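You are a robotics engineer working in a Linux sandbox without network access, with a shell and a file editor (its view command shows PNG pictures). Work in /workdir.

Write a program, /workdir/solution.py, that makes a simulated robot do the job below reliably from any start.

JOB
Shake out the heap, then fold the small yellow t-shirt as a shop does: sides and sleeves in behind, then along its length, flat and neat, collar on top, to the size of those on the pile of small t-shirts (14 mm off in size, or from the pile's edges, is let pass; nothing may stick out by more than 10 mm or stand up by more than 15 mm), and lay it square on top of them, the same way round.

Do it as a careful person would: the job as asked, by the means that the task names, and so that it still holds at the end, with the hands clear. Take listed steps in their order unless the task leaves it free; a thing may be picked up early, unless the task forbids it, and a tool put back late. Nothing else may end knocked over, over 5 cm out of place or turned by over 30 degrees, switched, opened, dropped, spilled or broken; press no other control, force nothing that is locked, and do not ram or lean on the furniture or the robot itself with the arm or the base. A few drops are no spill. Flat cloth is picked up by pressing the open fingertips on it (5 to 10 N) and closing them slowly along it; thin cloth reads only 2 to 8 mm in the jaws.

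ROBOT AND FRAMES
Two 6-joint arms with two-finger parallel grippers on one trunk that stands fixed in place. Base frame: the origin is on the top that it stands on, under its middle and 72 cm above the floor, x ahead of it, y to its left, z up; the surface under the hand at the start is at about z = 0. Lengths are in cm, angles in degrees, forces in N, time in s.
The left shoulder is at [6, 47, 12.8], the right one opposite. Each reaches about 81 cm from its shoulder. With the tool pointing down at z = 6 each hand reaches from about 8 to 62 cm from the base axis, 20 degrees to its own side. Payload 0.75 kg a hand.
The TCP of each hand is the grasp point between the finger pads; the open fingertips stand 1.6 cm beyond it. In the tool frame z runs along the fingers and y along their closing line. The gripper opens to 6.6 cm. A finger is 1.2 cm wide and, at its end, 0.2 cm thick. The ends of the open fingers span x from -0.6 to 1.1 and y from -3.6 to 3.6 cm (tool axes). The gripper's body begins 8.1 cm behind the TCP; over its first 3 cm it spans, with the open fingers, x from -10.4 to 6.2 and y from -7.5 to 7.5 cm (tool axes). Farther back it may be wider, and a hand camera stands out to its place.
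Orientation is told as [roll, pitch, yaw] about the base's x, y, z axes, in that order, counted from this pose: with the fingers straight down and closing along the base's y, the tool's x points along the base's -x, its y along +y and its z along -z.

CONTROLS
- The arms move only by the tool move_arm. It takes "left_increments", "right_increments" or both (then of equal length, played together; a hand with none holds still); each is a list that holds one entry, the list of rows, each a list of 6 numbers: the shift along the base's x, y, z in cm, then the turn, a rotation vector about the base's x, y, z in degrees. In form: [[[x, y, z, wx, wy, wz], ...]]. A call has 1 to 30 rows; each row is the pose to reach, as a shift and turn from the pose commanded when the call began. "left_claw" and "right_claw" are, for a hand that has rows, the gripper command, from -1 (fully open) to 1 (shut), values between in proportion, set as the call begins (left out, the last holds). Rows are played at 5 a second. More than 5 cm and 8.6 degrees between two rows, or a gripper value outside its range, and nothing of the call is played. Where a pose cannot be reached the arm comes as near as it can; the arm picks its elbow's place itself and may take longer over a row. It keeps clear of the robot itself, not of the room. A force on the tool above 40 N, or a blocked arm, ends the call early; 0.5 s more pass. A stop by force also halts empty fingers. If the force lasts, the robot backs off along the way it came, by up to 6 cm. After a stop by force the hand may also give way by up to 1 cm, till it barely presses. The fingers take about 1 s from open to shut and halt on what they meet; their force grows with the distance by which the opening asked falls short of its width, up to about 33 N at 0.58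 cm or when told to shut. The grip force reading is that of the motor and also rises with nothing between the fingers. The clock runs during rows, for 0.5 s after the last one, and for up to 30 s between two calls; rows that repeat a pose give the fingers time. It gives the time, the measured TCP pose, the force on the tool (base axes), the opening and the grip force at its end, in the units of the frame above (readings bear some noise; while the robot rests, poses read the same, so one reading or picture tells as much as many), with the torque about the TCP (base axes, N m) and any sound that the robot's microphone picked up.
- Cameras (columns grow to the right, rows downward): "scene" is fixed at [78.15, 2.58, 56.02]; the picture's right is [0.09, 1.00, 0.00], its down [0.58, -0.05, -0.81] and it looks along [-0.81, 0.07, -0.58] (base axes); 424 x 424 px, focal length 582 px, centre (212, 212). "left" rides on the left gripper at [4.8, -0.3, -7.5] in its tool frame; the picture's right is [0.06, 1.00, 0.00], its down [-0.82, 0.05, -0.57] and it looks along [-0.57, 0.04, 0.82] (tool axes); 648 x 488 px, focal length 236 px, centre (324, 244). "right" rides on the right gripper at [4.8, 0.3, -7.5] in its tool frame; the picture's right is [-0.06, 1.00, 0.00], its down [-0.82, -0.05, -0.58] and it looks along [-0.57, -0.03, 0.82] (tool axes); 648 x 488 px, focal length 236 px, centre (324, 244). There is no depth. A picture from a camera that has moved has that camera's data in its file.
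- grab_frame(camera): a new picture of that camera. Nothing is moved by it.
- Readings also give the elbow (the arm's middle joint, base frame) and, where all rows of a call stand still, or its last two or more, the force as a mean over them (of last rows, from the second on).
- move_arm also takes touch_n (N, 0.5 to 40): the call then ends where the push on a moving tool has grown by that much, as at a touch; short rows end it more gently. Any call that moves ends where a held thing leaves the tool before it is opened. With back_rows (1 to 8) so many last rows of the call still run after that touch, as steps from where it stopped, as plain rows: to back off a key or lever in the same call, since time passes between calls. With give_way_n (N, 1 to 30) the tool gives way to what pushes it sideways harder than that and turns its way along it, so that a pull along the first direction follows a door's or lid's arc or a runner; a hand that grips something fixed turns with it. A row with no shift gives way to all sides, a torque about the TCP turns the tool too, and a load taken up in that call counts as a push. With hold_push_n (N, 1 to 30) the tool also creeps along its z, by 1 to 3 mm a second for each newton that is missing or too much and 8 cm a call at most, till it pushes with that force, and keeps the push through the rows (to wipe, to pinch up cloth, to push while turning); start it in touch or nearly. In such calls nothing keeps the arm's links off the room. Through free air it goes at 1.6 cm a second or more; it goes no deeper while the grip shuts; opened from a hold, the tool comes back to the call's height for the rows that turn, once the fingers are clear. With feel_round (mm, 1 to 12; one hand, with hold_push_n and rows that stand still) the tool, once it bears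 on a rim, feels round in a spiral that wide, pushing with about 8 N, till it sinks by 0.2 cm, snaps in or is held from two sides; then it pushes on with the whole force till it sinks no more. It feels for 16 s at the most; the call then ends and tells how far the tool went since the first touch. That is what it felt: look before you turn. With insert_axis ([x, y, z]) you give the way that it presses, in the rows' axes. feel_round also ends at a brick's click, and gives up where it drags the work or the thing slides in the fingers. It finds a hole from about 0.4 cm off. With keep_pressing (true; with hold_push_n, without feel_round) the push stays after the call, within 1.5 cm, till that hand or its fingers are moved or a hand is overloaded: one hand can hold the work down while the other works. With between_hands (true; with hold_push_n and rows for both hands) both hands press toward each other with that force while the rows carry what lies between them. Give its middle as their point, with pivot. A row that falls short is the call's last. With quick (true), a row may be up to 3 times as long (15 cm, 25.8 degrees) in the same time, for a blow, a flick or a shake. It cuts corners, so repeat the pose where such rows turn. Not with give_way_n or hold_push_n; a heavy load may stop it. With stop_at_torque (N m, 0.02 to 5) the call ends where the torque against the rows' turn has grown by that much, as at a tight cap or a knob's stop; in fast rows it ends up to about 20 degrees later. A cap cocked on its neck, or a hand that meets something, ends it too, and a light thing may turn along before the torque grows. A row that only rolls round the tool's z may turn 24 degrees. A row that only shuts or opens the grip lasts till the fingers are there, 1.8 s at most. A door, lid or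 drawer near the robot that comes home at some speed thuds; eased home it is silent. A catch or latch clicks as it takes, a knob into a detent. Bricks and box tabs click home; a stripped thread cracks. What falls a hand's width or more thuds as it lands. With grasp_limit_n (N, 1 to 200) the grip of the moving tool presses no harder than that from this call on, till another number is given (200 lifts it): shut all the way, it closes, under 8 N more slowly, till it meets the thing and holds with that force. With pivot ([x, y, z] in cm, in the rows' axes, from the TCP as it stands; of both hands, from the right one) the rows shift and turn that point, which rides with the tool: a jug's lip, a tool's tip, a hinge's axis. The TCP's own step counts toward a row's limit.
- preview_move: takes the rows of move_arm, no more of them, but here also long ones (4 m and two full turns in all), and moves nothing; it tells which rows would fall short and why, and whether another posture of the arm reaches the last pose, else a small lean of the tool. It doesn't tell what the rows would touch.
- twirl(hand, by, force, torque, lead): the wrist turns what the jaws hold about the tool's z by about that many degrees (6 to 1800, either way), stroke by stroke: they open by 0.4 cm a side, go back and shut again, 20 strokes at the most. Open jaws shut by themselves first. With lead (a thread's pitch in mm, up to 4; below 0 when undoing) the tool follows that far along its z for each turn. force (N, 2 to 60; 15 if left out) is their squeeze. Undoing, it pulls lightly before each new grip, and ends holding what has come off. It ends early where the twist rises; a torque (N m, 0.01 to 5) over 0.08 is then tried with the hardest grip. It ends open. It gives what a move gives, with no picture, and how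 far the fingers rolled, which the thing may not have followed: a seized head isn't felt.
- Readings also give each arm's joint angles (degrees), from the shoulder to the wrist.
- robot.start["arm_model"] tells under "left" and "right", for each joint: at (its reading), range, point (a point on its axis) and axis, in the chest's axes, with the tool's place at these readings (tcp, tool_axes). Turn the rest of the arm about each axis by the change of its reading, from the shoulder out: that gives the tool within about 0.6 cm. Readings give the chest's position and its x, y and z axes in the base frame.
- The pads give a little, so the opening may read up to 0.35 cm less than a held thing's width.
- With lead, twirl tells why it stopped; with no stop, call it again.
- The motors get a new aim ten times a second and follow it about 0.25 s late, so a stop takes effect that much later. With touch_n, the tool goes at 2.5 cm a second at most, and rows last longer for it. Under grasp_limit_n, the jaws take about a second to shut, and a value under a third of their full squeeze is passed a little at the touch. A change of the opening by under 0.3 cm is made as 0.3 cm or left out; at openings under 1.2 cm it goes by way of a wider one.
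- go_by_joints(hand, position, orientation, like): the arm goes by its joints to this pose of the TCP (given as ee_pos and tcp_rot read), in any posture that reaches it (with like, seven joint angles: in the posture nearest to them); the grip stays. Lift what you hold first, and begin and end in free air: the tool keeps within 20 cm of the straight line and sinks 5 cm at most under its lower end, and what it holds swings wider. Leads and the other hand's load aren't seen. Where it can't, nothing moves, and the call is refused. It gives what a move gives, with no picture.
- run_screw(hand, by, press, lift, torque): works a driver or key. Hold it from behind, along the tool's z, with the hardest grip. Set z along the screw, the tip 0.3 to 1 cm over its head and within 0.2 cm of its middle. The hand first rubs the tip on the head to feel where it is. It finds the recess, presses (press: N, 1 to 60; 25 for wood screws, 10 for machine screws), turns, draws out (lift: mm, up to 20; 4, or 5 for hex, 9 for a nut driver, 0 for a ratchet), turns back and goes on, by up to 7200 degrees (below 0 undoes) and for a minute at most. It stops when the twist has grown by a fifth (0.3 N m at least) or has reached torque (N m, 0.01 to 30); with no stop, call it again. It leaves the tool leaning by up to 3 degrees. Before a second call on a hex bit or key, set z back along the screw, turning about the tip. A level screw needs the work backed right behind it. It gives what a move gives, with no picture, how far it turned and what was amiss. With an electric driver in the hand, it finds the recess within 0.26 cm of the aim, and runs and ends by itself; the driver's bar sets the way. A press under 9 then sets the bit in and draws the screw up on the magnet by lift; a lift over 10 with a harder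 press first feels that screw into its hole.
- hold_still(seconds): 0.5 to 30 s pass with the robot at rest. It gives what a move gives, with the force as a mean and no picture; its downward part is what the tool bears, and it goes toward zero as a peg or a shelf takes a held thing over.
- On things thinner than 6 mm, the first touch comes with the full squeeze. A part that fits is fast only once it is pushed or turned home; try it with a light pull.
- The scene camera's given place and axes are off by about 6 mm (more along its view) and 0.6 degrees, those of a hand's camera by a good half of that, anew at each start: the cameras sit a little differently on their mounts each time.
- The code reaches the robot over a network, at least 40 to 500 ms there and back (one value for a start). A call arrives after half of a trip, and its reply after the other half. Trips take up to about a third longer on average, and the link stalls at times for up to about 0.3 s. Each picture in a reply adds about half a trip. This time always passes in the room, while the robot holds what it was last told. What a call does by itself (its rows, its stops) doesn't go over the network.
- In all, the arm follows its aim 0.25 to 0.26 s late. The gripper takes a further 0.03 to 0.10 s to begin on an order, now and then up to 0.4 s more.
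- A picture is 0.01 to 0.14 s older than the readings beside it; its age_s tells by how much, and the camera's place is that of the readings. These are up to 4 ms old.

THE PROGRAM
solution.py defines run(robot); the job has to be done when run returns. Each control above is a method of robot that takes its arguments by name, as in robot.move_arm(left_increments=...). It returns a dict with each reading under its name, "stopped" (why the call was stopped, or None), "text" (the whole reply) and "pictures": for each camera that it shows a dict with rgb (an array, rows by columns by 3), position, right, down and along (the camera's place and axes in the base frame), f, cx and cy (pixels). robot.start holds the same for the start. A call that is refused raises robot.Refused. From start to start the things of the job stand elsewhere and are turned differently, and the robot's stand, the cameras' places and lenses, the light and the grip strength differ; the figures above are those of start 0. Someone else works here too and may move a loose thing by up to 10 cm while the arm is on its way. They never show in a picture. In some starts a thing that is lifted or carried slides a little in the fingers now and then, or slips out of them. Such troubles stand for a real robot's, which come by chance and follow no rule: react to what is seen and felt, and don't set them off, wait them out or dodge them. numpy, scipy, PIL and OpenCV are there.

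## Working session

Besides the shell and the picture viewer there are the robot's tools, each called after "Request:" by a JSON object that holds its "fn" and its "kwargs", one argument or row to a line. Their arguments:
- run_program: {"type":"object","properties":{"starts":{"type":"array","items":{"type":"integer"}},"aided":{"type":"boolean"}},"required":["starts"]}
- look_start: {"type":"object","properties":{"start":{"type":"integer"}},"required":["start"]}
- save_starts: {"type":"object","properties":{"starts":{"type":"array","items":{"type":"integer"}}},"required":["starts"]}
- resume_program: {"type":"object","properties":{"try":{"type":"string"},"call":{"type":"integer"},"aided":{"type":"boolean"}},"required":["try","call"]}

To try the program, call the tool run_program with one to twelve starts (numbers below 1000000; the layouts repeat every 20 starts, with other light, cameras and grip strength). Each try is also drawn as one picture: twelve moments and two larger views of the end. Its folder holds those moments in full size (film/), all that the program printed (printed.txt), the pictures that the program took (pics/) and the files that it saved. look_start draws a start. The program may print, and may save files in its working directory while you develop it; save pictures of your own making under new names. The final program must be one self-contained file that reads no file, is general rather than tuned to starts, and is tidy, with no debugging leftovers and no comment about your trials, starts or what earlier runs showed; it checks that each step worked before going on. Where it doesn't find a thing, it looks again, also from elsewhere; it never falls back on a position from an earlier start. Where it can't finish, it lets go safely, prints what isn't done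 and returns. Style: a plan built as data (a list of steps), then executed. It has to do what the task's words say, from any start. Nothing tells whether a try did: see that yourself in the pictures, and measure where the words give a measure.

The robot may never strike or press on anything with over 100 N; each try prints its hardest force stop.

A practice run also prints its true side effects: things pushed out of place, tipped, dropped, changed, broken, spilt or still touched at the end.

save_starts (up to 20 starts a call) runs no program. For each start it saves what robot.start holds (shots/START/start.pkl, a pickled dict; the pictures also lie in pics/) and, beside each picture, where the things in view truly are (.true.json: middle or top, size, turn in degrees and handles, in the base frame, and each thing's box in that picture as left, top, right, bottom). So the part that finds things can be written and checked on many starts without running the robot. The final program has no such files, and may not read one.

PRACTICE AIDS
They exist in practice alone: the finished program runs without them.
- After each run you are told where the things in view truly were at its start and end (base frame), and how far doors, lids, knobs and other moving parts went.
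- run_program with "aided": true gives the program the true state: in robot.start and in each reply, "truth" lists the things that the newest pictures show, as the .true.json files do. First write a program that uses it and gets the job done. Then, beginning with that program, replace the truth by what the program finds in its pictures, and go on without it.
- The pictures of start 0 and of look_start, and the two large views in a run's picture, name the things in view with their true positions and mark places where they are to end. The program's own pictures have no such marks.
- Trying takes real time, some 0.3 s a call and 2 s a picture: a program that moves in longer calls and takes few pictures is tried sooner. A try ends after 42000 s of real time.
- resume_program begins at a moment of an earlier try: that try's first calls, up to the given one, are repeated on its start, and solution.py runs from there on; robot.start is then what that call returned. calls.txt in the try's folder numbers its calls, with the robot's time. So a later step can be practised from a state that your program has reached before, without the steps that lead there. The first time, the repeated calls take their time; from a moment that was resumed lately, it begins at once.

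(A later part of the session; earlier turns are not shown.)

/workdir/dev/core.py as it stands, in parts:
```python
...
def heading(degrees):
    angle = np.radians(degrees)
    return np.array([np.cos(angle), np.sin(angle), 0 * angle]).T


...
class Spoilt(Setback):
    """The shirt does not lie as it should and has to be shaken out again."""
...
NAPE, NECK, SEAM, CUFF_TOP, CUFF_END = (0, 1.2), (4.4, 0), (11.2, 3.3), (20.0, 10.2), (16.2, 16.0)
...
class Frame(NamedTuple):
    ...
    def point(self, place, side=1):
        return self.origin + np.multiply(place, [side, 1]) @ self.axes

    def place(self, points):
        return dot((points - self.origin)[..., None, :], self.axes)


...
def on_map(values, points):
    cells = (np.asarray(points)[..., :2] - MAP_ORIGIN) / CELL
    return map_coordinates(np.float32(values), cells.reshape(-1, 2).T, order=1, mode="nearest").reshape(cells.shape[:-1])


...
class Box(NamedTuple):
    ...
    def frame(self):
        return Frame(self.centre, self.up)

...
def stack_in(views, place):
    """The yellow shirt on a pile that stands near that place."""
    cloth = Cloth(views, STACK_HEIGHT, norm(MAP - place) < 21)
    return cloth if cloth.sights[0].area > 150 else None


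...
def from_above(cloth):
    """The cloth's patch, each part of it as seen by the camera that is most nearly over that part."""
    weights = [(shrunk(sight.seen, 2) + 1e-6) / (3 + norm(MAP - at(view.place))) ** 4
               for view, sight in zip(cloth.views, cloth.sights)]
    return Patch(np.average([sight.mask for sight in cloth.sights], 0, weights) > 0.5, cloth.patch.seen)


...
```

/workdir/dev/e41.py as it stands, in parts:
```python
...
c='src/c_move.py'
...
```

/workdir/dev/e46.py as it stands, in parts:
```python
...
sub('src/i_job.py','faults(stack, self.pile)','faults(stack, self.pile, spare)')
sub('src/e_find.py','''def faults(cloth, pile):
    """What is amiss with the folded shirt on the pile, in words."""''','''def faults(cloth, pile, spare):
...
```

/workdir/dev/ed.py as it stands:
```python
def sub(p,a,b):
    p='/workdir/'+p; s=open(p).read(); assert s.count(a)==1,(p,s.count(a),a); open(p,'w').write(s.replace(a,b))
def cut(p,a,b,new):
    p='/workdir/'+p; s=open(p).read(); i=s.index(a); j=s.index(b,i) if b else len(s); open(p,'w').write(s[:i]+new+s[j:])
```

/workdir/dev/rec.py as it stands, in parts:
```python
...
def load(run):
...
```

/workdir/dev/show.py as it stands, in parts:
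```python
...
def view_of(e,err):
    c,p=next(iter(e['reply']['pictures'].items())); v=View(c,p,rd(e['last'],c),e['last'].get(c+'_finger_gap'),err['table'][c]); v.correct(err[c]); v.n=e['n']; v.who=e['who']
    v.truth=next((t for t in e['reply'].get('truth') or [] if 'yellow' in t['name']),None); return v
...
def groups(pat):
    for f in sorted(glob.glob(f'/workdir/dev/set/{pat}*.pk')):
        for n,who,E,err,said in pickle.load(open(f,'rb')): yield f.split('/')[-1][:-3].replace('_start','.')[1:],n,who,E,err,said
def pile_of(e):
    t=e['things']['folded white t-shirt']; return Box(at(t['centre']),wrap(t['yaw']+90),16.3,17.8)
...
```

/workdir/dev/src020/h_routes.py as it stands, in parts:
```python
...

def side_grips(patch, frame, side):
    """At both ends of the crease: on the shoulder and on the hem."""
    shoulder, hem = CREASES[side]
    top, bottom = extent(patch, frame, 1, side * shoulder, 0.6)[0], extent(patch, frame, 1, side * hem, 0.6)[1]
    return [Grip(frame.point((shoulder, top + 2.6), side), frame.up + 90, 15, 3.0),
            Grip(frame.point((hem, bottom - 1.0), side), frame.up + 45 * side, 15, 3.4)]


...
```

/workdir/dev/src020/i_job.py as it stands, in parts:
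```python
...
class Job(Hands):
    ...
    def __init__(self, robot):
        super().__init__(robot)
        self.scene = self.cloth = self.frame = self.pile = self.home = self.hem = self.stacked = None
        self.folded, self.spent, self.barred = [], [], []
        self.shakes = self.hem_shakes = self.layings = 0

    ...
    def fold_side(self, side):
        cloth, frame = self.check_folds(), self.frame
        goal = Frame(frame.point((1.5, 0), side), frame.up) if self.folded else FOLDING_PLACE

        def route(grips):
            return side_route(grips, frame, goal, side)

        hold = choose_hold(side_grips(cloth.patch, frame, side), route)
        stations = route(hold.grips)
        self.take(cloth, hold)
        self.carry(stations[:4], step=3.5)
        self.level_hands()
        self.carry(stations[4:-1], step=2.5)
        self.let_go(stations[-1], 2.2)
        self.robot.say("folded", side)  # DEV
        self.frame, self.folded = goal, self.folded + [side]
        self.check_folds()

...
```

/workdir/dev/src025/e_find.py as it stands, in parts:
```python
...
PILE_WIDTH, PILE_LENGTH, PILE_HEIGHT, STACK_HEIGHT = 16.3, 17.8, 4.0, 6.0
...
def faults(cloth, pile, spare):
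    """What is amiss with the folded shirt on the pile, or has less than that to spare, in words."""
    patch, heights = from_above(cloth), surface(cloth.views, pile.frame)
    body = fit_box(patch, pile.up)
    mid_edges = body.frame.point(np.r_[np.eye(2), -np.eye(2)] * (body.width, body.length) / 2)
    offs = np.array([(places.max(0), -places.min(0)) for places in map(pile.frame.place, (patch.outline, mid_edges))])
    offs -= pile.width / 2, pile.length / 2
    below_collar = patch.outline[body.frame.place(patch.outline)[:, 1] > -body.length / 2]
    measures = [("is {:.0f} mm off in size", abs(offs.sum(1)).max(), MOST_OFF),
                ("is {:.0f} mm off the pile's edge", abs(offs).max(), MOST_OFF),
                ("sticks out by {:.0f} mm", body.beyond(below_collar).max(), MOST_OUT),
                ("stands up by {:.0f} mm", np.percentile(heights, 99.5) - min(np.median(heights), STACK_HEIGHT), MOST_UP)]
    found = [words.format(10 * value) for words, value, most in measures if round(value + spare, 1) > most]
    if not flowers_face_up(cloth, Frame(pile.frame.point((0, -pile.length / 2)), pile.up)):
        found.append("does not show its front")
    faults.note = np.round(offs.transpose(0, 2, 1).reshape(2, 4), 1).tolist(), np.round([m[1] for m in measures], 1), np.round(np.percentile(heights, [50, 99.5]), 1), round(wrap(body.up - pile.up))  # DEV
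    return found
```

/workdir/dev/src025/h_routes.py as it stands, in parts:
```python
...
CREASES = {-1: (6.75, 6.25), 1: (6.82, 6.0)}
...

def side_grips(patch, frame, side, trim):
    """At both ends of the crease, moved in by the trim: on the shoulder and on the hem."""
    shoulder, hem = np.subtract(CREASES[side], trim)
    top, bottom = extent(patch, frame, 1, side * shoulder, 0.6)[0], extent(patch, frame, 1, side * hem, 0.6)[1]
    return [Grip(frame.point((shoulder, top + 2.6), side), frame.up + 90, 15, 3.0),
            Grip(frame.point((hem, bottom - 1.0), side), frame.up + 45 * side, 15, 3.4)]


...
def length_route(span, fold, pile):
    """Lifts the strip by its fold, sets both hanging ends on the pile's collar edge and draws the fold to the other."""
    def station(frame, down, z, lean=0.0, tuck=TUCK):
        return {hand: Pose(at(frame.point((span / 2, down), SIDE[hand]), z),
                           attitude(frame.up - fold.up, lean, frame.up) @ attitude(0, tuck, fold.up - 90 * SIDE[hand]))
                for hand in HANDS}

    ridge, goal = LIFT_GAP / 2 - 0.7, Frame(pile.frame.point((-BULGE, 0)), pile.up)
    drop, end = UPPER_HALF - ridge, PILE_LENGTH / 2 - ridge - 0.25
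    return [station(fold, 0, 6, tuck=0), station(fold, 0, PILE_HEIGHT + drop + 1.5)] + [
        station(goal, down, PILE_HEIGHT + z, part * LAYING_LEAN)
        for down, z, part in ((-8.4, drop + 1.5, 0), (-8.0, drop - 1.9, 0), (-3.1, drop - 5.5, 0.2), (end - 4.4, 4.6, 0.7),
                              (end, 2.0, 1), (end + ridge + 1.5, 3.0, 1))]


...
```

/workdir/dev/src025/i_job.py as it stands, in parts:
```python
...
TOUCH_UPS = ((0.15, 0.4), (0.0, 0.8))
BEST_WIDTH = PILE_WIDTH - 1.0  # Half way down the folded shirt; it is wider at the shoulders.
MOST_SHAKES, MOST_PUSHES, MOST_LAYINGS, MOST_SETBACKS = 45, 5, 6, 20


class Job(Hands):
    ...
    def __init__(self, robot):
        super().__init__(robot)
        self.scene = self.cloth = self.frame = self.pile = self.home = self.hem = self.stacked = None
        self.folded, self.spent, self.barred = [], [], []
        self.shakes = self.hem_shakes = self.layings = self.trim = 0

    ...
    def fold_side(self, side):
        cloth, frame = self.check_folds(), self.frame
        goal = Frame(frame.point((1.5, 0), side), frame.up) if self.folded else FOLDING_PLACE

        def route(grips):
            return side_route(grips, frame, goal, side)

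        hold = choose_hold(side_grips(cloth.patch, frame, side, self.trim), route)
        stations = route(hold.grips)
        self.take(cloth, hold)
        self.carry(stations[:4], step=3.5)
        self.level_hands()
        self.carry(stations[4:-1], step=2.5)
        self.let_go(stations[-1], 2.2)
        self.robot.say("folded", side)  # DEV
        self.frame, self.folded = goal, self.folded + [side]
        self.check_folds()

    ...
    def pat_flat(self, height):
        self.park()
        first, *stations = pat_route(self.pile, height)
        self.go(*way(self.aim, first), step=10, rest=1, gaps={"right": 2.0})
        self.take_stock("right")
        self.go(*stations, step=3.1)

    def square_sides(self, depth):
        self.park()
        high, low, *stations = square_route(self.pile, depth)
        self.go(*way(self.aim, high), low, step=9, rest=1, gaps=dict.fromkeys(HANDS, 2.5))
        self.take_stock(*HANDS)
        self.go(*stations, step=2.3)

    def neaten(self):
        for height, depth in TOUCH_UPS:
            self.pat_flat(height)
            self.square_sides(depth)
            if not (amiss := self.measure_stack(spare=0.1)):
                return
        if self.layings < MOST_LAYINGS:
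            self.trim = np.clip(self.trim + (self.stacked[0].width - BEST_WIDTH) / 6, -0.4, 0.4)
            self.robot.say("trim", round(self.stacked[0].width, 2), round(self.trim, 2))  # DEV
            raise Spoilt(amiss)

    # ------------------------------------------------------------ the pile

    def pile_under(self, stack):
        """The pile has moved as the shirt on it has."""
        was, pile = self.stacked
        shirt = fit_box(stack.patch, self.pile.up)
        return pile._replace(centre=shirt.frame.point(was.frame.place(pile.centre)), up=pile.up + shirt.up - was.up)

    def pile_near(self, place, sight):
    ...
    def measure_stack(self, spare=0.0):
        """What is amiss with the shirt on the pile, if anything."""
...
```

```bash
cd /workdir; diff dev/src021/h_routes.py src/h_routes.py; diff dev/src021/i_job.py src/i_job.py; cat dev/t55.py; cat dev/rec.py
```

```text
26c26
< CREASES = {-1: (6.85, 6.3), 1: (6.95, 6.05)}
---
> CREASES = {-1: (6.75, 6.25), 1: (6.82, 6.0)}
28c28
< LIFT_INSET, LIFT_GAP, LIFT_STRETCH, UPPER_HALF = 1.4, 6.5, 1.4, 17.7
---
> LIFT_INSET, LIFT_GAP, LIFT_STRETCH, UPPER_HALF = 1.4, 6.5, 1.4, 17.4
131,135c131,135
< def pat_route(pile):
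<     """Presses lightly on the folded shirt, spot by spot, from the sleeves down to the fold."""
<     spots = [pile.frame.point((3.0, down), side * (-1) ** row) for row, down in enumerate((-3, -0.5, 2.5, 5.5))
<              for side in (-1, 1)]
<     tips = [at(spot, PILE_HEIGHT + z) for spot in spots for z in (5, 1.0, 5)]
---
> def pat_route(pile, height):
>     """Presses on the folded shirt, spot by spot from the sleeves down to the fold, aiming at that height over the pile."""
>     spots = [pile.frame.point((3.7 + down / 6, down), side * (-1) ** row)
>              for row, down in enumerate((-3, -1, 1.2, 3.5, 6)) for side in (-1, 0, 1)]
>     tips = [at(spot, PILE_HEIGHT + z) for spot in spots for z in (4.5, height, 4.5)]
10c10,11
< NUDGES = (0.4, 0.8)  # How deep the sides of the folded shirt are nudged in, and once more if that is not enough.
---
> # How low the folded shirt is patted and how deep its sides are nudged in, and once more if that is not enough.
> TOUCH_UPS = ((0.15, 0.4), (0.0, 0.8))
258c259
<     def pat_flat(self):
---
>     def pat_flat(self, height):
260,261c261,262
<         first, *stations = pat_route(self.pile)
<         self.go(*way(self.aim, first), step=10, rest=1, gaps={"right": 3.0})
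---
>         first, *stations = pat_route(self.pile, height)
>         self.go(*way(self.aim, first), step=10, rest=1, gaps={"right": 2.0})
273,274c274,275
<         for depth in NUDGES:
<             self.pat_flat()
---
>         for height, depth in TOUCH_UPS:
>             self.pat_flat(height)
276c277
<             if not (amiss := self.measure_stack()):
---
>             if not (amiss := self.measure_stack(spare=0.1)):
311a313
>             self.park()
314d315
<             self.park()
333d333
<         self.park()
355c355
<     def measure_stack(self):
---
>     def measure_stack(self, spare=0.0):
364c364
<         found = faults(stack, self.pile)
---
>         found = faults(stack, self.pile, spare)
"""top view of each laying (last measure of neaten) in the true pile frame"""
from show import *
ims=[];labs=[]; Z=5.5; rows=[]
G=list(groups(sys.argv[1]))
for i,(name,n,who,E,err,said) in enumerate(G):
    if 'neaten/measure' in who and not (i+1<len(G) and 'neaten/measure' in G[i+1][2] and G[i+1][0]==name):
        P=pile_of(E[0]); v=view_of(E[0],err); s=14
        im=crop(v,P.frame,Z,12.5,s); c=lambda a,d:(int((12.5-a)*s),int((12.5+d)*s))
        cv2.rectangle(im,c(8.15,-8.9),c(-8.15,8.9),(255,0,0),1); cv2.rectangle(im,c(9.55,-10.3),c(-9.55,10.3),(0,0,255),1)
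        t=E[0]['things']['small yellow t-shirt']
        for k,p in enumerate(t['own_corners']+[t['neck']]):
            a,d=P.frame.place(np.array(p)); cv2.circle(im,c(a,d),4,[(255,0,0),(0,160,0),(0,0,255),(255,0,255),(0,0,0)][k],-1)
        for p in t['corners']:
            a,d=P.frame.place(np.array(p)); cv2.drawMarker(im,c(a,d),(255,255,255),0,8)
        ims.append(im); labs.append(f'{name}#{v.n}')
mont(ims,'/workdir/view/a.jpg',7 if len(ims)>20 else 5,270 if len(ims)>20 else 350,labs)
"""Development only: wraps the robot and records every call."""
import cv2, time, pickle, json, numpy as np, os, traceback
class Rec:
    def __init__(s,robot,limit=600):
        s.limit=limit
        s._r=robot; s.start=robot.start; s.Refused=robot.Refused; s.t0=time.time(); s.n=0; s.f=open('trace.txt','w'); s.p=open('log.pk','wb'); s.last=robot.start
        s.things={}; s._truth(robot.start); s.dump(dict(what='start',reply=robot.start))
    def dump(s,e):
        if (e.get('reply') or {}).get('pictures'):
            e=dict(e,reply=dict(e['reply'],pictures={c:dict(p,rgb=cv2.imencode('.jpg',p['rgb'][...,::-1],[cv2.IMWRITE_JPEG_QUALITY,96,cv2.IMWRITE_JPEG_SAMPLING_FACTOR,cv2.IMWRITE_JPEG_SAMPLING_FACTOR_444])[1]) for c,p in e['reply']['pictures'].items() if e['what']!='move_arm'}))
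        pickle.dump(e,s.p); s.p.flush()
    def _truth(s,r):
        for t in r.get('truth') or []: s.things[t['name']]=t
    @property
    def shirt(s): return s.things.get('small yellow t-shirt')
    def say(s,*a): print('  >>',*a,file=s.f,flush=True); s.dump(dict(what='say',text=' '.join(map(str,a)),n=s.n))
    def __getattr__(s,name):
        def call(**k):
            if time.time()-s.t0>60*(s.limit-12*('hold_push_n' in k)): raise TimeoutError
            r=getattr(s._r,name)(**k); s.n+=1; s._truth(r)
            if 'left_ee_pos' in r: s.last=r
            who='/'.join(f.name for f in traceback.extract_stack()[:-1] if f.name not in('<module>','run','play','move','main','call','<lambda>','_run_code','_run_module_as_main'))
            s.dump(dict(what=name,n=s.n,who=who,args=k,reply=r,last={a:b for a,b in s.last.items() if a!='pictures'}))
            o={a:b for a,b in k.items() if 'incr' not in a}
            print(f"#{s.n} {who} {o} t={r.get('t')} real={time.time()-s.t0:.0f}",file=s.f)
            if 'left_ee_pos' in r:
                for h in ('left','right'):
                    if h+'_increments' in k: print('     ',h,len(k[h+'_increments'][0]),r[h+'_ee_pos'],r[h+'_tcp_rot'],'F',r[h+'_ft_force'],'gap',r[h+'_finger_gap'],r[h+'_grasp_force'],file=s.f)
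                extra=r['text'].split('chest axes')[1].split('\n')[1:]
                if extra or r['stopped']: print('      !!',r['stopped'],extra,file=s.f)
                t=s.shirt
                if t: print('      shirt',t['own_corners'],t['neck'],t['lies_open'],t['top_z'],file=s.f)
            s.f.flush()
            return r
        return call
def start_number():
    import re
    m=re.search(r'start(\d+)',os.getcwd()); return int(m.group(1)) if m else 0
def load(run):
    out=[]
    with open(f'/workdir/runs/{run}/log.pk','rb') as f:
        while True:
            try: out.append(pickle.load(f))
            except EOFError: return out
            for p in ((out[-1].get('reply') or {}).get('pictures') or {}).values():
                if p['rgb'].ndim<3: p['rgb']=np.ascontiguousarray(cv2.imdecode(p['rgb'],1)[...,::-1])
```

```bash
cd /workdir; ls runs | tail -30; ls runs/025_start220; cat dev/show.py | head -60; cat runs/025_start220/printed.txt; python3 - <<'E'
import sys; sys.path.insert(0,'dev')
from rec import load
L=load('025_start220')
for e in L[::-1]:
    t=(e.get('reply') or {}).get('truth')
    if t and any('yellow' in x['name'] for x in t):
        for x in t: print(x)
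        break
E
```

```text
020_start193
020_start197
020_start201
021_start202
021_start203
021_start204
021_start206
021_start207
021_start208
021_start211
021_start213
021_start215
021_start216
021_start218
021_start219
022_start203
023_start203
024_start203
025_start220
025_start221
025_start223
025_start224
025_start225
025_start228
025_start229
025_start230
025_start232
025_start234
025_start235
025_start237
calls.txt
film
film.png
log.pk
pics
printed.txt
solution.py
trace.txt
from core import *; from rec import load; from mont import mont
import ast, sys
def rd(last,h):
    a=Arms.__new__(Arms); a.state=last; return a.reading(h) if h in HANDS else None
def errors_of(log):
    t=[e['text'] for e in log if e['what']=='say' and e['text'].startswith('cal')]
    return {'table':{c:View('scene',p).table_colour for c,p in log[0]['reply']['pictures'].items()},**{k:np.array(v) for k,v in ast.literal_eval(t[-1][t[-1].rindex('{'):]).items()}}
def view_of(e,err):
    c,p=next(iter(e['reply']['pictures'].items())); v=View(c,p,rd(e['last'],c),e['last'].get(c+'_finger_gap'),err['table'][c]); v.correct(err[c]); v.n=e['n']; v.who=e['who']
    v.truth=next((t for t in e['reply'].get('truth') or [] if 'yellow' in t['name']),None); return v
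def looks(log,who=''): return [e for e in log if e['what']=='grab_frame' and who in e['who']]
def top(v,c=(32,4),half=28,s=7,z=0.3):
    X,Y=np.meshgrid(c[0]+half-np.arange(2*half*s)/s,c[1]+half-np.arange(2*half*s)/s,indexing='ij')
    im=np.ascontiguousarray(v.sample(v.rgb[...,::-1],np.stack([X,Y,0*X+z],-1)).astype(np.uint8))
    px=lambda p:(int(round((c[1]+half-p[1])*s)),int(round((c[0]+half-p[0])*s)))
    if getattr(v,'truth',None):
        for p,col in zip(v.truth['own_corners']+[v.truth['neck']],[(0,0,255),(255,0,0),(0,160,0),(255,0,255),(0,0,0)]): cv2.circle(im,px(v.spots(v.pixels(np.array(p)),z)),2,col,-1)
    return im,px
def draw(C,M=None,c=(32,4),half=28,s=7,ends=True):
    ims=[top(v,c,half,s,C.z) for v in C.views[-2:]]; px=ims[0][1]
    X,Y=np.meshgrid(c[0]+half-np.arange(2*half*s)/s,c[1]+half-np.arange(2*half*s)/s,indexing='ij'); G=np.stack([X,Y,0*X+C.z],-1)
    W=[v.sample(v.open_pixels(),G)*1e6/(1+norm(G-v.place))+1e-9 for v in C.views[-2:]]
    im=np.ascontiguousarray(np.where((W[0]>=W[-1])[...,None],ims[0][0],ims[-1][0]))
    if M is not None:
        for p,w in zip(M.frame.point(M.PLACES)[::2],M.support[::2]): cv2.circle(im,px(p),1,(0,255,0) if w>.6 else (0,0,255),-1)
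    if ends:
        for e in C.loose_ends():
            cv2.line(im,px(e.point),px(e.point+2*e.inward),(255,0,0),1); cv2.putText(im,f'{e.worth*10:.0f}',px(e.point-2*e.inward),0,.4,(255,255,255),1)
    return im
def surveys(log,who='survey'):
    err=errors_of(log); L=looks(log,who); out=[]
    for e in L:
        if out and out[-1][-1].n==e['n']-1: out[-1].append(view_of(e,err))
        else: out.append([view_of(e,err)])
    return out
if __name__=='__main__':
    who,cam,cols=sys.argv[1],sys.argv[2],int(sys.argv[3]); ims=[];labs=[]
    for run in sys.argv[4:]:
        log=load(run); err=errors_of(log)
        for e in looks(log,who):
            if cam not in e['args']['camera']: continue
            v=view_of(e,err); ims.append(top(v)[0]); labs.append(f"{run[9:]} #{v.n}")
    mont(ims,'/workdir/view/a.jpg',cols,min(392,1900//cols),labs)
import pickle,glob
def groups(pat):
    for f in sorted(glob.glob(f'/workdir/dev/set/{pat}*.pk')):
        for n,who,E,err,said in pickle.load(open(f,'rb')): yield f.split('/')[-1][:-3].replace('_start','.')[1:],n,who,E,err,said
def pile_of(e):
    t=e['things']['folded white t-shirt']; return Box(at(t['centre']),wrap(t['yaw']+90),16.3,17.8)
def crop(v,F,z,half=14,s=10,image=None):
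    a,d=np.meshgrid(half-np.arange(2*half*s)/s,-half+np.arange(2*half*s)/s); G=F.point(np.stack([a,d],-1))+z*UP
    return np.ascontiguousarray(np.clip(v.sample(v.rgb[...,::-1] if image is None else image,G),0,255).astype(np.uint8))
Could not pat the shirt flat and neat: the folded shirt is 14 mm off the pile's edge
Could not shake the shirt out and lay it face up: stopped in row 1 (right hand): the held thing left the tool; the commanded pose is now the measured one
The shirt lies folded on the pile.
{'name': 'small yellow t-shirt', 'centre': [30.2, -27.0, 5.2], 'corners': [[25.3, -18.4, 5.2], [20.6, -31.3, 5.5], [35.0, -37.6, 4.3], [40.7, -22.8, 4.5]], 'top_z': 7.1, 'own_corners': [[37.4, -26.8, 4.6], [35.0, -30.5, 4.7], [34.1, -25.9, 4.6], [32.9, -29.0, 5.5]], 'lies_open': 0.29, 'neck': [38.8, -30.2, 4.4]}
{'name': 'folded white t-shirt', 'centre': [31.2, -27.1, 3.0], 'size': [16.3, 17.8, 2.0], 'yaw': -111.0, 'tilt': 0, 'foot_top_z': [2.0, 4.0]}
{'name': 'folded pink t-shirt', 'centre': [31.1, -27.2, 1.0], 'size': [16.3, 17.8, 2.0], 'yaw': -113.0, 'tilt': 0, 'foot_top_z': [0.0, 2.0]}
```

```bash
cd /workdir; grep '>>' runs/025_start224/trace.txt | tail -28 | cut -c1-190; cat dev/ed.py
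```

```text
  >> pile [ 37.9 -14.1] 19 [([37.3, -14.2], 19), ([38.0, -13.8], 19)]
  >> aim left [26.7 10.2  0. ] [ 0.2 -0.4  0. ] 0.09
  >> aim right [30.5 -2.1  0. ] [-0.1  0.3  0. ] 0.04
  >> pinched [0.66, 0.66] {'left': (np.float64(-72.63823222733063), 20), 'right': (np.float64(-72.63823222733063), -20)} 11.7
  >> laid [([-0.0, 0.2, -0.4], 0.66), ([-0.3, 0.3, -0.0], 0.66)]
  >> laid [([-0.2, 0.0, 0.8], 0.66), ([-0.3, -0.1, 0.6], 0.66)]
  >> laid [([-0.1, 0.1, 0.3], 0.66), ([0.0, -0.1, 0.3], 0.66)]
  >> folded length -0.1 34.7 15.7
  >> box [[-0.1, 0.5, 0.6, -0.1], [-0.3, 0.2, 0.3, -1.6]] [1.4 1.6 0.3 1.3] [6.  7.3] 0 top 7.3 ['is 14 mm off in size', "is 16 mm off the pile's edge"]
  >> box [[-0.2, 0.6, 0.6, -0.2], [-0.4, 0.2, 0.4, -1.5]] [1.1 1.5 0.3 1.2] [6.  7.2] -1 top 7.2 ["is 15 mm off the pile's edge"]
  >> pile [ 37.9 -14.1] 20 [([37.3, -14.3], 18), ([38.1, -13.9], 18)]
  >> push left [ 39.2 -17.6] 20 arc [3.0, 3.75, 0.0, 0.0]
  >> pile [ 39.  -17.1] 15 [([38.3, -17.3], 13), ([39.1, -17.0], 13)]
  >> push right [ 42.8 -46.8] 0 arc [3.0, 30.0, -15.0, 0.0]
  >> pile [ 43.2 -46.4] 1 [([42.5, -46.5], -2), ([43.6, -46.2], -4)]
  >> push right [ 42.7 -42.7] 16 arc [1.0, 3.75, 15.0, 0.0]
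  >> pile [ 43.1 -42.6] 16 [([42.4, -42.7], 14), ([43.4, -42.3], 12)]
  >> push right [ 38.5 -44.6] 31 arc [2.0, 5.0, 15.0, 0.0]
  >> pile [ 37.3 -46.1] 22 [([36.6, -46.2], 19), ([37.3, -45.8], 18)]
  >> push right [ 30.1 -48. ] 7 arc [2.0, 7.5, -15.0, 0.0]
  >> pile [ 28.9 -47.8] 19 [([28.3, -47.8], 15), ([28.8, -47.5], 14)]
  >> setback slide the the pile does not get there
  >> pile [ 28.9 -47.8] 19 [([28.3, -47.8], 15), ([28.8, -47.5], 14)]
  >> push right [ 26.7 -26.8] -6 arc [1.0, 21.25, -25.0, 0.0]
  >> pile [ 27.  -26.9] -5 [([26.5, -27.2], -7), ([27.1, -27.6], -7)]
  >> push right [ 29.  -46.8] 0 arc [3.0, 20.0, 5.0, 8.0]
  >> pile [ 28.2 -46.2] -1 [([27.7, -46.2], -3), ([28.2, -46.2], -4)]
  >> box [[-0.3, 0.5, 0.7, -0.2], [-0.7, 0.0, 0.5, -1.0]] [0.6 1.  0.4 1.4] [6.  7.4] -2 top 7.5 []
def sub(p,a,b):
    p='/workdir/'+p; s=open(p).read(); assert s.count(a)==1,(p,s.count(a),a); open(p,'w').write(s.replace(a,b))
def cut(p,a,b,new):
    p='/workdir/'+p; s=open(p).read(); i=s.index(a); j=s.index(b,i) if b else len(s); open(p,'w').write(s[:i]+new+s[j:])
```

```bash
cd /workdir; for d in runs/021_start* runs/025_start*; do echo "-- $d $(grep -c . $d/calls.txt) $(tail -1 $d/calls.txt | cut -c1-60)"; cat $d/printed.txt | cut -c1-170; done
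```

```text
-- runs/021_start202 141 141 275.3 s move_arm
The shirt lies folded on the pile.
-- runs/021_start203 177 177 344.4 s move_arm
Not done: the folded shirt stands up by 16 mm
-- runs/021_start204 179 179 309.8 s move_arm
Not done: the folded shirt is 20 mm off in size and is 15 mm off the pile's edge and sticks out by 11 mm
-- runs/021_start206 166 166 309.4 s move_arm
The shirt lies folded on the pile.
-- runs/021_start207 166 166 281.5 s move_arm
Could not slide the pile to where both hands reach it: stopped in row 16 (right hand): the force on the tool passed its limit at 40 N (the readings are from after the sto
The shirt lies folded on the pile.
-- runs/021_start208 580 580 948.3 s move_arm
Could not fold the other side and its sleeve in behind: the shirt does not lie flat with its sides in
Could not shake the shirt out and lay it face up: the shirt is no longer where it was seen
Could not pat the shirt flat and neat: the folded shirt is 17 mm off in size
Could not shake the shirt out and lay it face up: the way is blocked
Not done: the folded shirt stands up by 17 mm
-- runs/021_start211 139 139 263.4 s move_arm
The shirt lies folded on the pile.
-- runs/021_start213 152 152 248.7 s move_arm
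The shirt lies folded on the pile.
-- runs/021_start215 583 583 1072.6 s move_arm
Could not shake the shirt out and lay it face up: stopped in row 7 (left hand): the held thing left the tool; the commanded pose is now the measured one
Could not pat the shirt flat and neat: the folded shirt is 15 mm off in size and sticks out by 11 mm
Could not shake the shirt out and lay it face up: the way is blocked
Could not pat the shirt flat and neat: the folded shirt is 20 mm off in size and sticks out by 14 mm
The shirt lies folded on the pile.
-- runs/021_start216 159 159 289.0 s move_arm
The shirt lies folded on the pile.
-- runs/021_start218 139 139 228.0 s move_arm
The shirt lies folded on the pile.
-- runs/021_start219 417 417 726.4 s move_arm
Could not pat the shirt flat and neat: the folded shirt sticks out by 11 mm
The shirt lies folded on the pile.
-- runs/025_start220 399 399 694.9 s move_arm
Could not pat the shirt flat and neat: the folded shirt is 14 mm off the pile's edge
Could not shake the shirt out and lay it face up: stopped in row 1 (right hand): the held thing left the tool; the commanded pose is now the measured one
The shirt lies folded on the pile.
-- runs/025_start221 370 370 639.1 s move_arm
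Could not pat the shirt flat and neat: the folded shirt is 15 mm off in size
Could not shake the shirt out and lay it face up: stopped in row 2 (right hand): the held thing left the tool; the commanded pose is now the measured one
Not done: the folded shirt is 15 mm off in size
-- runs/025_start223 329 329 571.8 s move_arm
Could not pat the shirt flat and neat: the folded shirt is 16 mm off in size and is 16 mm off the pile's edge and sticks out by 11 mm
The shirt lies folded on the pile.
-- runs/025_start224 1323 1323 2137.1 s move_arm
Could not pat the shirt flat and neat: the folded shirt is 14 mm off in size
Could not pat the shirt flat and neat: the folded shirt sticks out by 14 mm
Could not pat the shirt flat and neat: the folded shirt is 20 mm off in size and is 14 mm off the pile's edge and sticks out by 11 mm
Could not pat the shirt flat and neat: the folded shirt is 16 mm off in size and sticks out by 12 mm
Could not pat the shirt flat and neat: the folded shirt is 17 mm off in size and is 14 mm off the pile's edge
Could not slide the pile back to its place: the pile does not get there
The shirt lies folded on the pile.
-- runs/025_start225 1017 1017 1637.7 s move_arm
Could not pat the shirt flat and neat: the folded shirt is 17 mm off in size
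Could not shake the shirt out and lay it face up: stopped in row 2 (left hand): the held thing left the tool; the commanded pose is now the measured one
Could not pat the shirt flat and neat: the folded shirt is 18 mm off in size and sticks out by 13 mm
Could not pat the shirt flat and neat: the folded shirt is 17 mm off in size and is 16 mm off the pile's edge
Could not pat the shirt flat and neat: the folded shirt is 15 mm off in size
Could not pat the shirt flat and neat: the folded shirt is 14 mm off in size and sticks out by 10 mm
The shirt lies folded on the pile.
-- runs/025_start228 154 154 246.2 s move_arm
The shirt lies folded on the pile.
-- runs/025_start229 154 154 264.0 s move_arm
The shirt lies folded on the pile.
-- runs/025_start230 161 161 333.8 s move_arm
The shirt lies folded on the pile.
-- runs/025_start232 742 742 1151.7 s move_arm
Could not pat the shirt flat and neat: the folded shirt is 14 mm off in size and is 15 mm off the pile's edge
Could not shake the shirt out and lay it face up: stopped in row 2 (right hand): the held thing left the tool; the commanded pose is now the measured one
Could not pat the shirt flat and neat: the folded shirt is 14 mm off in size
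Could not pat the shirt flat and neat: the folded shirt sticks out by 10 mm
The shirt lies folded on the pile.
-- runs/025_start234 716 716 1179.8 s move_arm
Could not pat the shirt flat and neat: the folded shirt is 16 mm off in size
Could not take the shirt off the pile: stopped in row 3 (right hand): the held thing left the tool; the commanded pose is now the measured one
Could not shake the shirt out and lay it face up: the cloth is not in the fingers
Could not pat the shirt flat and neat: the folded shirt is 17 mm off in size
Could not take the shirt off the pile: the cloth is not in the fingers
Could not pat the shirt flat and neat: the folded shirt is 18 mm off in size
The shirt lies folded on the pile.
-- runs/025_start235 169 169 288.6 s move_arm
The shirt lies folded on the pile.
-- runs/025_start237 391 391 744.5 s move_arm
Could not pat the shirt flat and neat: the folded shirt is 17 mm off in size
Could not shake the shirt out and lay it face up: stopped in row 2 (right hand): the held thing left the tool; the commanded pose is now the measured one
The shirt lies folded on the pile.
```

```bash
cd /workdir/dev; cat > e50.py <<'E'
from ed import *
sub('src/h_routes.py','CREASES = {-1: (6.75, 6.25), 1: (6.82, 6.0)}','CREASES = {-1: (6.85, 6.3), 1: (6.95, 6.05)}')
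sub('src/h_routes.py','1.4, 6.5, 1.4, 17.4','1.4, 6.5, 1.4, 17.65')
sub('src/h_routes.py','''def side_grips(patch, frame, side, trim):
    """At both ends of the crease, moved in by the trim: on the shoulder and on the hem."""
    shoulder, hem = np.subtract(CREASES[side], trim)
''','''def side_grips(patch, frame, side):
    """At both ends of the crease: on the shoulder and on the hem."""
    shoulder, hem = CREASES[side]
''')
sub('src/i_job.py','BEST_WIDTH = PILE_WIDTH - 1.0  # Half way down the folded shirt; it is wider at the shoulders.\n','')
sub('src/i_job.py','self.layings = self.trim = 0','self.layings = 0')
sub('src/i_job.py','side, self.trim), route)','side), route)')
cut('src/i_job.py','            self.trim = np.clip','            raise Spoilt(amiss)','')
sub('src/e_find.py','''    mid_edges = body.frame.point(np.r_[np.eye(2), -np.eye(2)] * (body.width, body.length) / 2)
''','''    mid_edges = body.frame.point(np.r_[np.eye(2), -np.eye(2)] * (body.width, body.length) / 2)
    mid_edges[-1] += NAPE[1] / 2 * heading(body.up)  # The collar dips, as it does on the pile.
''')
E
python3 e50.py; cd ..; ./build.sh; grep -n 'trim\|BEST_W' src/*.py; cd dev; time ./dry.sh 240 241
```

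```text
== 240 facing None [30.  6.  0.] 90;facing None [30.  0.  0.] 90;did hem;facing True [30.  6.  0.] 90;did hem;folded -1;folded 1;push right [ 29.3 -15.8] 18 arc [1.0, 11.25, 40.0, 0.0];pinched [0.4, 0.4] {'left': (np.float64(-77.76696235866254), 20),;folded length -0.0 34.7 14.1;push right [ 29.  -26.8] -22 arc [3.0, 11.25, -40.0, 0.0];
== 241 facing None [30.  6.  0.] 110;facing None [36.  0.  0.] 90;did hem;facing False [30.  6.  0.] 110;did swap;did hem;folded -1;folded 1;push right [ 28.8 -17.8] 28 arc [1.0, 25.0, 45.0, -8.0];pinched [0.4, 0.4] {'left': (np.float64(-77.96848032532588), 20),;folded length 0.0 34.7 14.2;push right [ 29.8 -42.3] -7 arc [3.0, 25.0, -35.0, -8.0];
Not done: the folded shirt is 22 mm off in size and is 27 mm off the pile's edge
240 t 256 off [ 2.  -1.1  2. ]
Not done: the folded shirt is 22 mm off in size and is 28 mm off the pile's edge
241 t 281 off [ 2.4 -0.4  2. ]
real	0m20.007s
user	0m37.526s
sys	0m0.408s
```

```bash
cd /workdir/dev; cat > t81.py <<'E'
"""how far the true corner vertices lie inside my outline"""
from show import *
out=[]
for pat in sys.argv[1:]:
  G=list(groups(pat))
  for i,(name,n,who,E,err,said) in enumerate(G):
    if 'neaten/measure' in who and len(E)>=5:
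        P=pile_of(E[0]); V=[view_of(e,err) for e in E[:5]]; C=stack_in(V,P.centre)
        if not C: continue
        p=from_above(C); t=E[0]['things']['small yellow t-shirt']
        pl=P.frame.place(np.array(t['corners'])); d=on_map(p.depth,np.array(t['corners']))
        o=P.frame.place(p.outline)
        out.append(np.r_[d, np.ptp(o[:,0])-np.ptp(pl[:,0]), np.ptp(o[:,1])-np.ptp(pl[:,1])])
        print(name,np.round(d,1),np.round(pl,1).tolist(),np.round([c[2] for c in t['corners']],1),'bbox',np.round([o.max(0),o.min(0)],1).tolist())
out=np.array(out); print(np.round(np.median(out,0),2),np.round(out.std(0),2))
E
OMP_NUM_THREADS=1 timeout 550 python3 t81.py 021 025 | tail -50
```

```text
21.202 [-0.4  0.3  0.3 -0.3] [[7.6, -7.4], [6.9, 8.4], [-7.8, 7.3], [-7.9, -6.9]] [4.6 5.2 6.3 4.5] bbox [[7.9, 9.8], [-8.3, -8.8]]
21.203 [-0.2 -0.3  0.2 -0.1] [[8.9, -6.6], [5.9, 9.1], [-7.3, 7.3], [-6.0, -7.7]] [4.8 5.2 5.1 4.2] bbox [[8.8, 9.0], [-7.6, -9.5]]
21.204 [-0.2 -0.7 -0.3  0.4] [[7.7, -7.4], [6.2, 8.1], [-8.5, 8.0], [-8.2, -8.0]] [4.8 6.2 4.9 4.3] bbox [[7.6, 8.3], [-9.1, -10.2]]
21.206 [ 0.2 -0.  -0.7  0. ] [[9.2, -7.4], [7.3, 7.7], [-7.0, 7.6], [-6.6, -8.5]] [4.1 4.4 6.  4.9] bbox [[9.5, 8.6], [-6.8, -10.0]]
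21.207 [ 0.3  0.3 -0.2 -0.2] [[9.3, -6.8], [7.1, 7.9], [-7.0, 7.6], [-6.8, -8.3]] [3.9 5.6 5.9 4.5] bbox [[9.9, 8.8], [-7.1, -9.8]]
21.208 [ 0.3 -0.3 -0.6  0.2] [[9.0, -6.8], [7.5, 8.0], [-6.4, 7.8], [-7.8, -7.7]] [4.7 5.1 6.3 5.1] bbox [[9.5, 8.5], [-8.6, -10.0]]
21.208 [ 0.2 -0.2 -0.5  0.4] [[8.3, -6.7], [7.3, 8.4], [-7.6, 7.8], [-6.5, -8.4]] [4.7 5.8 5.5 4.9] bbox [[8.7, 8.9], [-7.5, -10.0]]
21.211 [-0.2 -0.2  0.   0.2] [[8.4, -7.6], [7.7, 8.2], [-7.1, 8.1], [-7.5, -7.2]] [5.1 5.  6.3 4.9] bbox [[8.5, 9.2], [-8.3, -9.5]]
21.213 [ 0.2  0.4 -0.1 -0.1] [[7.4, -7.3], [6.6, 8.4], [-7.5, 7.8], [-8.2, -7.8]] [4.7 5.6 5.3 4.6] bbox [[8.6, 9.2], [-8.3, -9.1]]
21.215 [-0.5 -0.   0.3  0.2] [[8.6, -7.3], [6.6, 8.1], [-7.5, 7.9], [-7.7, -8.3]] [4.5 6.1 5.8 5.1] bbox [[8.5, 8.9], [-9.4, -9.4]]
21.215 [-0.2 -0.3  0.3  0.3] [[8.9, -6.8], [6.0, 8.6], [-7.0, 7.7], [-9.2, -7.2]] [4.  5.8 5.2 4.9] bbox [[8.6, 8.9], [-9.8, -9.7]]
21.215 [-0.4 -0.3  0.4  0.2] [[8.1, -7.0], [6.7, 8.0], [-7.2, 7.8], [-8.4, -7.4]] [5.5 6.2 5.8 4.5] bbox [[8.2, 9.2], [-9.1, -8.9]]
21.216 [-0.2 -0.5 -0.3  0.6] [[8.1, -6.4], [7.0, 8.3], [-7.9, 7.9], [-8.2, -8.1]] [4.7 5.7 6.7 5.3] bbox [[8.1, 8.6], [-9.2, -9.7]]
21.218 [-0.3 -0.4  0.3 -0.1] [[7.5, -8.1], [7.3, 8.0], [-7.4, 7.9], [-8.2, -8.2]] [5.3 5.7 5.8 5.2] bbox [[7.9, 9.1], [-8.8, -9.3]]
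21.219 [ 0.1  0.2 -0.  -0.2] [[8.9, -7.7], [7.2, 7.3], [-7.5, 7.6], [-7.7, -8.0]] [4.5 5.5 5.9 5.1] bbox [[9.6, 8.7], [-7.8, -9.8]]
21.219 [ 0.1  0.2 -0.1 -0. ] [[8.5, -7.8], [7.5, 7.4], [-7.0, 8.2], [-6.6, -8.7]] [5.5 6.4 5.8 4.8] bbox [[8.8, 8.7], [-7.4, -9.6]]
25.220 [ 0.1 -0.6 -0.2  0.4] [[7.8, -6.6], [6.6, 8.3], [-7.2, 8.1], [-8.0, -7.3]] [5.1 5.4 5.1 5.3] bbox [[8.1, 8.4], [-8.4, -9.6]]
25.220 [ 0.  -0.6 -0.2  0.4] [[7.1, -7.8], [5.8, 8.5], [-7.9, 7.9], [-8.1, -7.5]] [5.  5.  5.6 4.2] bbox [[7.3, 8.6], [-8.8, -10.1]]
25.221 [ 0.1 -0.4 -0.2  0. ] [[7.6, -7.3], [7.0, 8.5], [-7.1, 8.5], [-5.7, -9.7]] [5.6 4.7 5.3 4.7] bbox [[8.1, 9.1], [-7.8, -9.6]]
25.221 [-0.3 -0.2 -0.1  0.1] [[7.3, -7.7], [7.5, 8.2], [-8.4, 8.3], [-8.2, -6.2]] [6.2 5.2 4.4 5.7] bbox [[9.1, 9.3], [-8.7, -9.2]]
25.223 [ 0.2 -0.2 -0.2  0.2] [[7.7, -6.4], [6.6, 8.2], [-6.3, 9.3], [-8.3, -6.7]] [5.8 4.5 6.3 4.6] bbox [[8.1, 9.6], [-8.6, -8.3]]
25.223 [-0.  -0.2 -0.2  0.3] [[8.7, -7.6], [7.6, 8.2], [-7.2, 8.0], [-8.1, -5.8]] [4.8 4.8 5.7 4.6] bbox [[8.9, 8.7], [-8.8, -9.6]]
25.224 [ 0.1 -0.5 -0.4  0.6] [[7.2, -7.9], [7.3, 7.7], [-6.6, 8.7], [-5.5, -8.2]] [4.6 5.1 5.5 5.2] bbox [[7.7, 8.7], [-7.8, -9.8]]
25.224 [-0.3 -0.6 -0.1  0.5] [[6.9, -7.7], [7.0, 8.2], [-7.8, 7.4], [-8.5, -6.3]] [5.5 5.  4.1 4.8] bbox [[8.4, 8.5], [-9.2, -9.5]]
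25.224 [ 0.  -0.5 -0.4  0.7] [[8.5, -6.9], [7.2, 8.9], [-7.6, 8.3], [-8.4, -5.6]] [5.7 4.9 5.2 4.1] bbox [[8.8, 8.9], [-9.6, -9.6]]
25.224 [-0.  -0.7 -0.3  0.1] [[6.9, -6.9], [5.8, 8.4], [-7.0, 7.7], [-9.4, -5.7]] [5.2 5.2 4.6 4. ] bbox [[8.4, 8.8], [-9.6, -9.5]]
25.224 [-0.3 -0.6 -0.5  0.4] [[6.3, -7.5], [7.0, 8.5], [-6.8, 8.9], [-7.9, -6.5]] [5.7 5.3 6.  4.7] bbox [[7.1, 9.2], [-8.5, -9.3]]
25.224 [-0.  -0.7 -0.2  0.6] [[7.5, -6.3], [7.1, 8.8], [-7.4, 8.5], [-7.6, -7.2]] [5.8 4.9 5.7 4.6] bbox [[7.9, 8.9], [-8.7, -9.4]]
25.225 [-0.1 -0.2  0.1  0.2] [[7.1, -7.4], [6.1, 8.8], [-6.9, 8.0], [-7.1, -8.3]] [5.6 5.3 5.  4.9] bbox [[7.6, 9.1], [-7.9, -9.3]]
25.225 [-0.4 -0.1  0.1  0.3] [[8.3, -6.1], [6.0, 9.0], [-7.0, 8.1], [-6.4, -7.5]] [6.2 5.3 5.6 4.9] bbox [[8.0, 9.3], [-7.7, -8.8]]
25.225 [-0.3 -0.2 -0.1  0.3] [[8.0, -7.9], [7.0, 8.5], [-7.6, 8.4], [-9.1, -5.6]] [4.6 5.8 5.3 3.8] bbox [[8.0, 9.3], [-9.8, -9.6]]
25.225 [-0.3 -0.2  0.1  0.2] [[8.4, -7.0], [7.3, 7.9], [-6.9, 8.6], [-8.8, -6.2]] [4.2 5.1 6.9 4.8] bbox [[8.4, 9.9], [-9.5, -9.3]]
25.225 [-0.3 -0.2  0.1 -0. ] [[8.3, -7.4], [7.4, 8.2], [-7.0, 8.3], [-8.0, -5.5]] [4.6 5.1 6.2 7. ] bbox [[8.2, 9.4], [-9.6, -9.0]]
25.225 [-0.3 -0.3 -0.   0.3] [[8.4, -6.3], [6.7, 8.9], [-7.2, 9.0], [-8.8, -5.9]] [4.4 5.  5.1 4.5] bbox [[8.2, 9.4], [-9.3, -8.9]]
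25.228 [-0.1 -0.6 -0.6  0.2] [[9.2, -6.0], [6.6, 8.5], [-7.6, 7.5], [-6.7, -8.0]] [4.9 5.  5.1 4.2] bbox [[9.2, 8.2], [-8.0, -10.2]]
25.229 [-0.4 -0.1  0.3  0.2] [[6.3, -8.8], [7.4, 7.7], [-6.8, 7.9], [-7.7, -8.1]] [5.2 6.1 6.4 4.6] bbox [[8.1, 8.9], [-8.7, -9.9]]
25.230 [-0.4  0.2  0.3 -0.6] [[8.1, -6.2], [6.3, 8.2], [-7.8, 8.2], [-7.3, -7.5]] [4.9 5.9 5.1 4.7] bbox [[7.9, 9.9], [-8.5, -8.4]]
25.232 [-0.3  0.3 -0.1 -0.4] [[6.7, -8.0], [6.6, 7.4], [-7.4, 8.4], [-8.6, -7.8]] [4.6 5.5 5.4 4.8] bbox [[7.1, 9.4], [-8.6, -9.3]]
25.232 [-0.5  0.1 -0.2 -0.4] [[6.7, -7.6], [6.9, 8.4], [-7.1, 7.7], [-7.8, -7.2]] [4.8 5.4 4.6 4.8] bbox [[7.4, 9.5], [-8.4, -8.3]]
25.232 [-0.3  0.1 -0.  -0.5] [[8.3, -6.2], [6.5, 7.8], [-8.5, 7.8], [-8.2, -7.7]] [3.8 5.4 5.5 5.4] bbox [[8.3, 9.5], [-8.8, -8.7]]
25.232 [-0.4  0.3  0.  -0.3] [[7.0, -8.1], [6.6, 8.2], [-7.5, 8.6], [-8.7, -6.5]] [5.7 4.8 4.8 5. ] bbox [[7.5, 9.5], [-9.2, -8.8]]
25.234 [ 0.1  0.1 -0.1 -0.1] [[7.9, -7.2], [6.7, 8.6], [-6.7, 8.2], [-6.3, -8.3]] [4.8 5.4 5.  4.2] bbox [[8.2, 9.2], [-7.1, -9.5]]
25.234 [ 0.2  0.   0.1 -0. ] [[8.4, -7.1], [7.0, 8.6], [-7.5, 9.2], [-7.6, -6.8]] [4.6 5.1 5.4 4.5] bbox [[9.1, 9.8], [-8.7, -9.3]]
25.234 [ 0.1  0.  -0.1 -0. ] [[7.9, -7.6], [8.2, 7.8], [-8.4, 7.3], [-9.3, -6.1]] [5.4 4.8 5.2 5.7] bbox [[8.8, 9.1], [-9.4, -9.3]]
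25.234 [ 0.1  0.  -0.   0.1] [[7.1, -7.8], [6.8, 7.8], [-7.0, 7.8], [-7.7, -8.2]] [4.8 5.9 4.9 4.7] bbox [[8.6, 8.8], [-7.8, -9.3]]
25.235 [-0.2 -0.1  0.3  0.2] [[7.5, -7.4], [7.6, 7.8], [-7.2, 9.1], [-7.4, -7.9]] [4.6 5.3 5.  4.8] bbox [[7.6, 9.4], [-9.4, -9.2]]
25.237 [ 0.1  0.3 -0.  -0.2] [[8.6, -6.7], [8.3, 7.9], [-6.9, 8.1], [-6.6, -7.6]] [5.7 4.2 4.5 4.9] bbox [[9.3, 9.6], [-8.5, -8.8]]
25.237 [-0.4  0.4 -0.  -0. ] [[7.5, -7.6], [7.6, 7.7], [-8.0, 7.4], [-7.5, -7.8]] [5.3 5.3 4.3 5.1] bbox [[8.4, 9.0], [-8.1, -9.1]]
[-0.18 -0.19 -0.08  0.16  0.85  2.38] [0.23 0.32 0.25 0.29 0.55 0.55]
```

```bash
cd /workdir/dev; grep -n 'UPPER_HALF =\|UPPER_HALF$\|end = ' src020/h_routes.py src021/h_routes.py | cut -c1-200; cat > e51.py <<'E'
from ed import *
sub('src/h_routes.py','1.4, 6.5, 1.4, 17.65','1.4, 6.5, 1.4, 17.7')
sub('src/h_routes.py','PILE_LENGTH / 2 - ridge - 0.25','PILE_LENGTH / 2 - ridge - 0.35')
sub('src/e_find.py','''    mid_edges[-1] += NAPE[1] / 2 * heading(body.up)  # The collar dips, as it does on the pile.
''','')
sub('src/i_job.py','''MOST_SHAKES, MOST_PUSHES, MOST_LAYINGS, MOST_SETBACKS = 45, 5, 6, 20
''','''# How far within what the job lets pass the shirt has to lie, from one folding to the next, or else it is folded anew.
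SPARES = (0.2, 0.2, 0.1, 0.1, 0.1, 0.0, 0.0)
MOST_SHAKES, MOST_PUSHES, MOST_SETBACKS = 50, 5, 22
''')
cut('src/i_job.py','    def neaten(self):','    # ------------------------------------------------------------ the pile','''    def neaten(self):
        spare, *later = SPARES[min(self.layings, len(SPARES)) - 1:]
        for height, depth in TOUCH_UPS:
            self.pat_flat(height)
            self.square_sides(depth)
            if not (amiss := self.measure_stack(spare)):
                return
        if later:
            raise Spoilt(amiss)

''')
E
python3 e51.py; grep -n 'MOST_LAYINGS' *.py | grep -v '^e[0-9]\|^core' ; cat fake.py | tail -40
```

```text
src020/h_routes.py:28:LIFT_INSET, LIFT_GAP, LIFT_STRETCH, UPPER_HALF = 1.4, 6.5, 1.4, 17.9
src020/h_routes.py:124:    drop, end = UPPER_HALF - ridge, PILE_LENGTH / 2 - ridge - 0.25
src021/h_routes.py:28:LIFT_INSET, LIFT_GAP, LIFT_STRETCH, UPPER_HALF = 1.4, 6.5, 1.4, 17.7
src021/h_routes.py:124:    drop, end = UPPER_HALF - ridge, PILE_LENGTH / 2 - ridge - 0.25
fake.py:83:    m.MOST_LAYINGS=core.MOST_LAYINGS=int(os.environ.get("ML",1))
            s.up=np.cross(s.X[4]-s.X[0],s.X[1]-s.X[0])[2]<0
        elif s.X is None: pass
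        elif len(A)==1: s.X=(s.X-s.X.mean(0))*[1,1,0]+B[0]-(9,0,-.3)
        elif s.top>17.5:
            e=unit(A[0]-A[1]); q=s.X-A.mean(0); E=unit(B[0]-B[1]); s.X=B.mean(0)+np.outer(q@e,E)+np.outer(abs(q@np.cross(e,UP)),np.cross(E,UP))+5*UP; s.up=1
        elif len(A)==2 and norm(A[0]-A[1])>24:
            e=unit(A[0]-A[1]); n=np.cross(e,UP); q=s.X-A.mean(0); d=q@n; E=unit(B[0]-B[1]); s.X=B.mean(0)+np.outer(q@e,E)+np.outer(abs(d)*np.sign(d.mean()),np.cross(E,UP))+.3*UP
        elif norm(A-B).max()>5 and norm(B-at(s.X.mean(0))).min()<norm(A-at(s.X.mean(0))).max()+3:
            for a,b in zip(A,B):
                e=unit(a-b); d=(s.X-(a+b)/2)@e; k=(d>0)&((norm(s.X-a)<14)|(norm(a-b)>26)); s.X=s.X-np.outer(2*d*k,e)
        s.held={}; s.top=0
    def move_arm(s,**k):
        s.st=dict(s.st); s.k+=1
        if any(k.get(h+'_claw',1)<1 for h in s.held): s.drop()
        for h in('left','right'):
            if h+'_increments' not in k: continue
            rows=np.array(k[h+'_increments'][0]); assert 1<=len(rows)<=30; q=3 if k.get('quick') else 1
            a=np.r_[np.zeros((1,6)),rows]; assert np.linalg.norm(np.diff(a[:,:3],axis=0),axis=1).max()<=5*q,'step'
            r=Rot.from_rotvec(a[:,3:],degrees=True); assert np.degrees((r[1:]*r[:-1].inv()).magnitude()).max()<=8.6*q,'turn'
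            R0=Rot.from_euler('xyz',s.st[h+'_tcp_rot'],degrees=True)
            if h in s.held: s.top=max(s.top,s.st[h+'_ee_pos'][2]+rows[:,2].max()-1.6)
            s.st[h+'_ee_pos']=list(np.round(s.st[h+'_ee_pos']+rows[-1,:3],2)); s.st[h+'_tcp_rot']=list(np.round((r[-1]*R0).as_euler('xyz',degrees=True),1))
            if h+'_claw' in k:
                assert -1<=k[h+'_claw']<=1; s.st[h+'_finger_gap']=max(.4,3.3*(1-k[h+'_claw']))
                if k[h+'_claw']==1: s.held[h]=at(s.tip(h)[0])
        s.st['t']+=len(rows)*.2+.7+2*('hold_push_n' in k); s.st['truth']=s.truth()
        return s.st
if __name__=='__main__':
    sp=importlib.util.spec_from_file_location('sol','/workdir/solution.py'); m=importlib.util.module_from_spec(sp); sp.loader.exec_module(m)
    m.fit_camera_errors=core.fit_camera_errors=lambda V:({k:0*v for k,v in core.SPREAD.items()},{'left':999,'right':999})
    m.MOST_LAYINGS=core.MOST_LAYINGS=int(os.environ.get("ML",1))
    op=m.next_push
    def pp(p):
        g=p.after(); f.T['folded white t-shirt']=dict(f.T['folded white t-shirt'],centre=list(at(g.centre,3)),yaw=g.up-90)
        if f.X is not None and f.X[:,2].mean()>4: f.X=g.centre+(f.X-p.pile.centre)@core.turn((g.up-p.pile.up)*UP).T
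        return p
    m.next_push=lambda *a: pp(op(*a))
    for n in sys.argv[1:]:
        os.makedirs(f'/tmp/f_start{n}',exist_ok=True); os.chdir(f'/tmp/f_start{n}'); f=Fake(int(n)); m.run(f); print(n,'t',round(f.st['t']),'off',None if f.X is None else np.round((f.X.min(0)+f.X.max(0))/2-f.T['folded white t-shirt']['centre'],1))
        os.system("grep '>>' trace.txt | grep -i 'setback' | cut -c1-150; rm -f log.pk")
```

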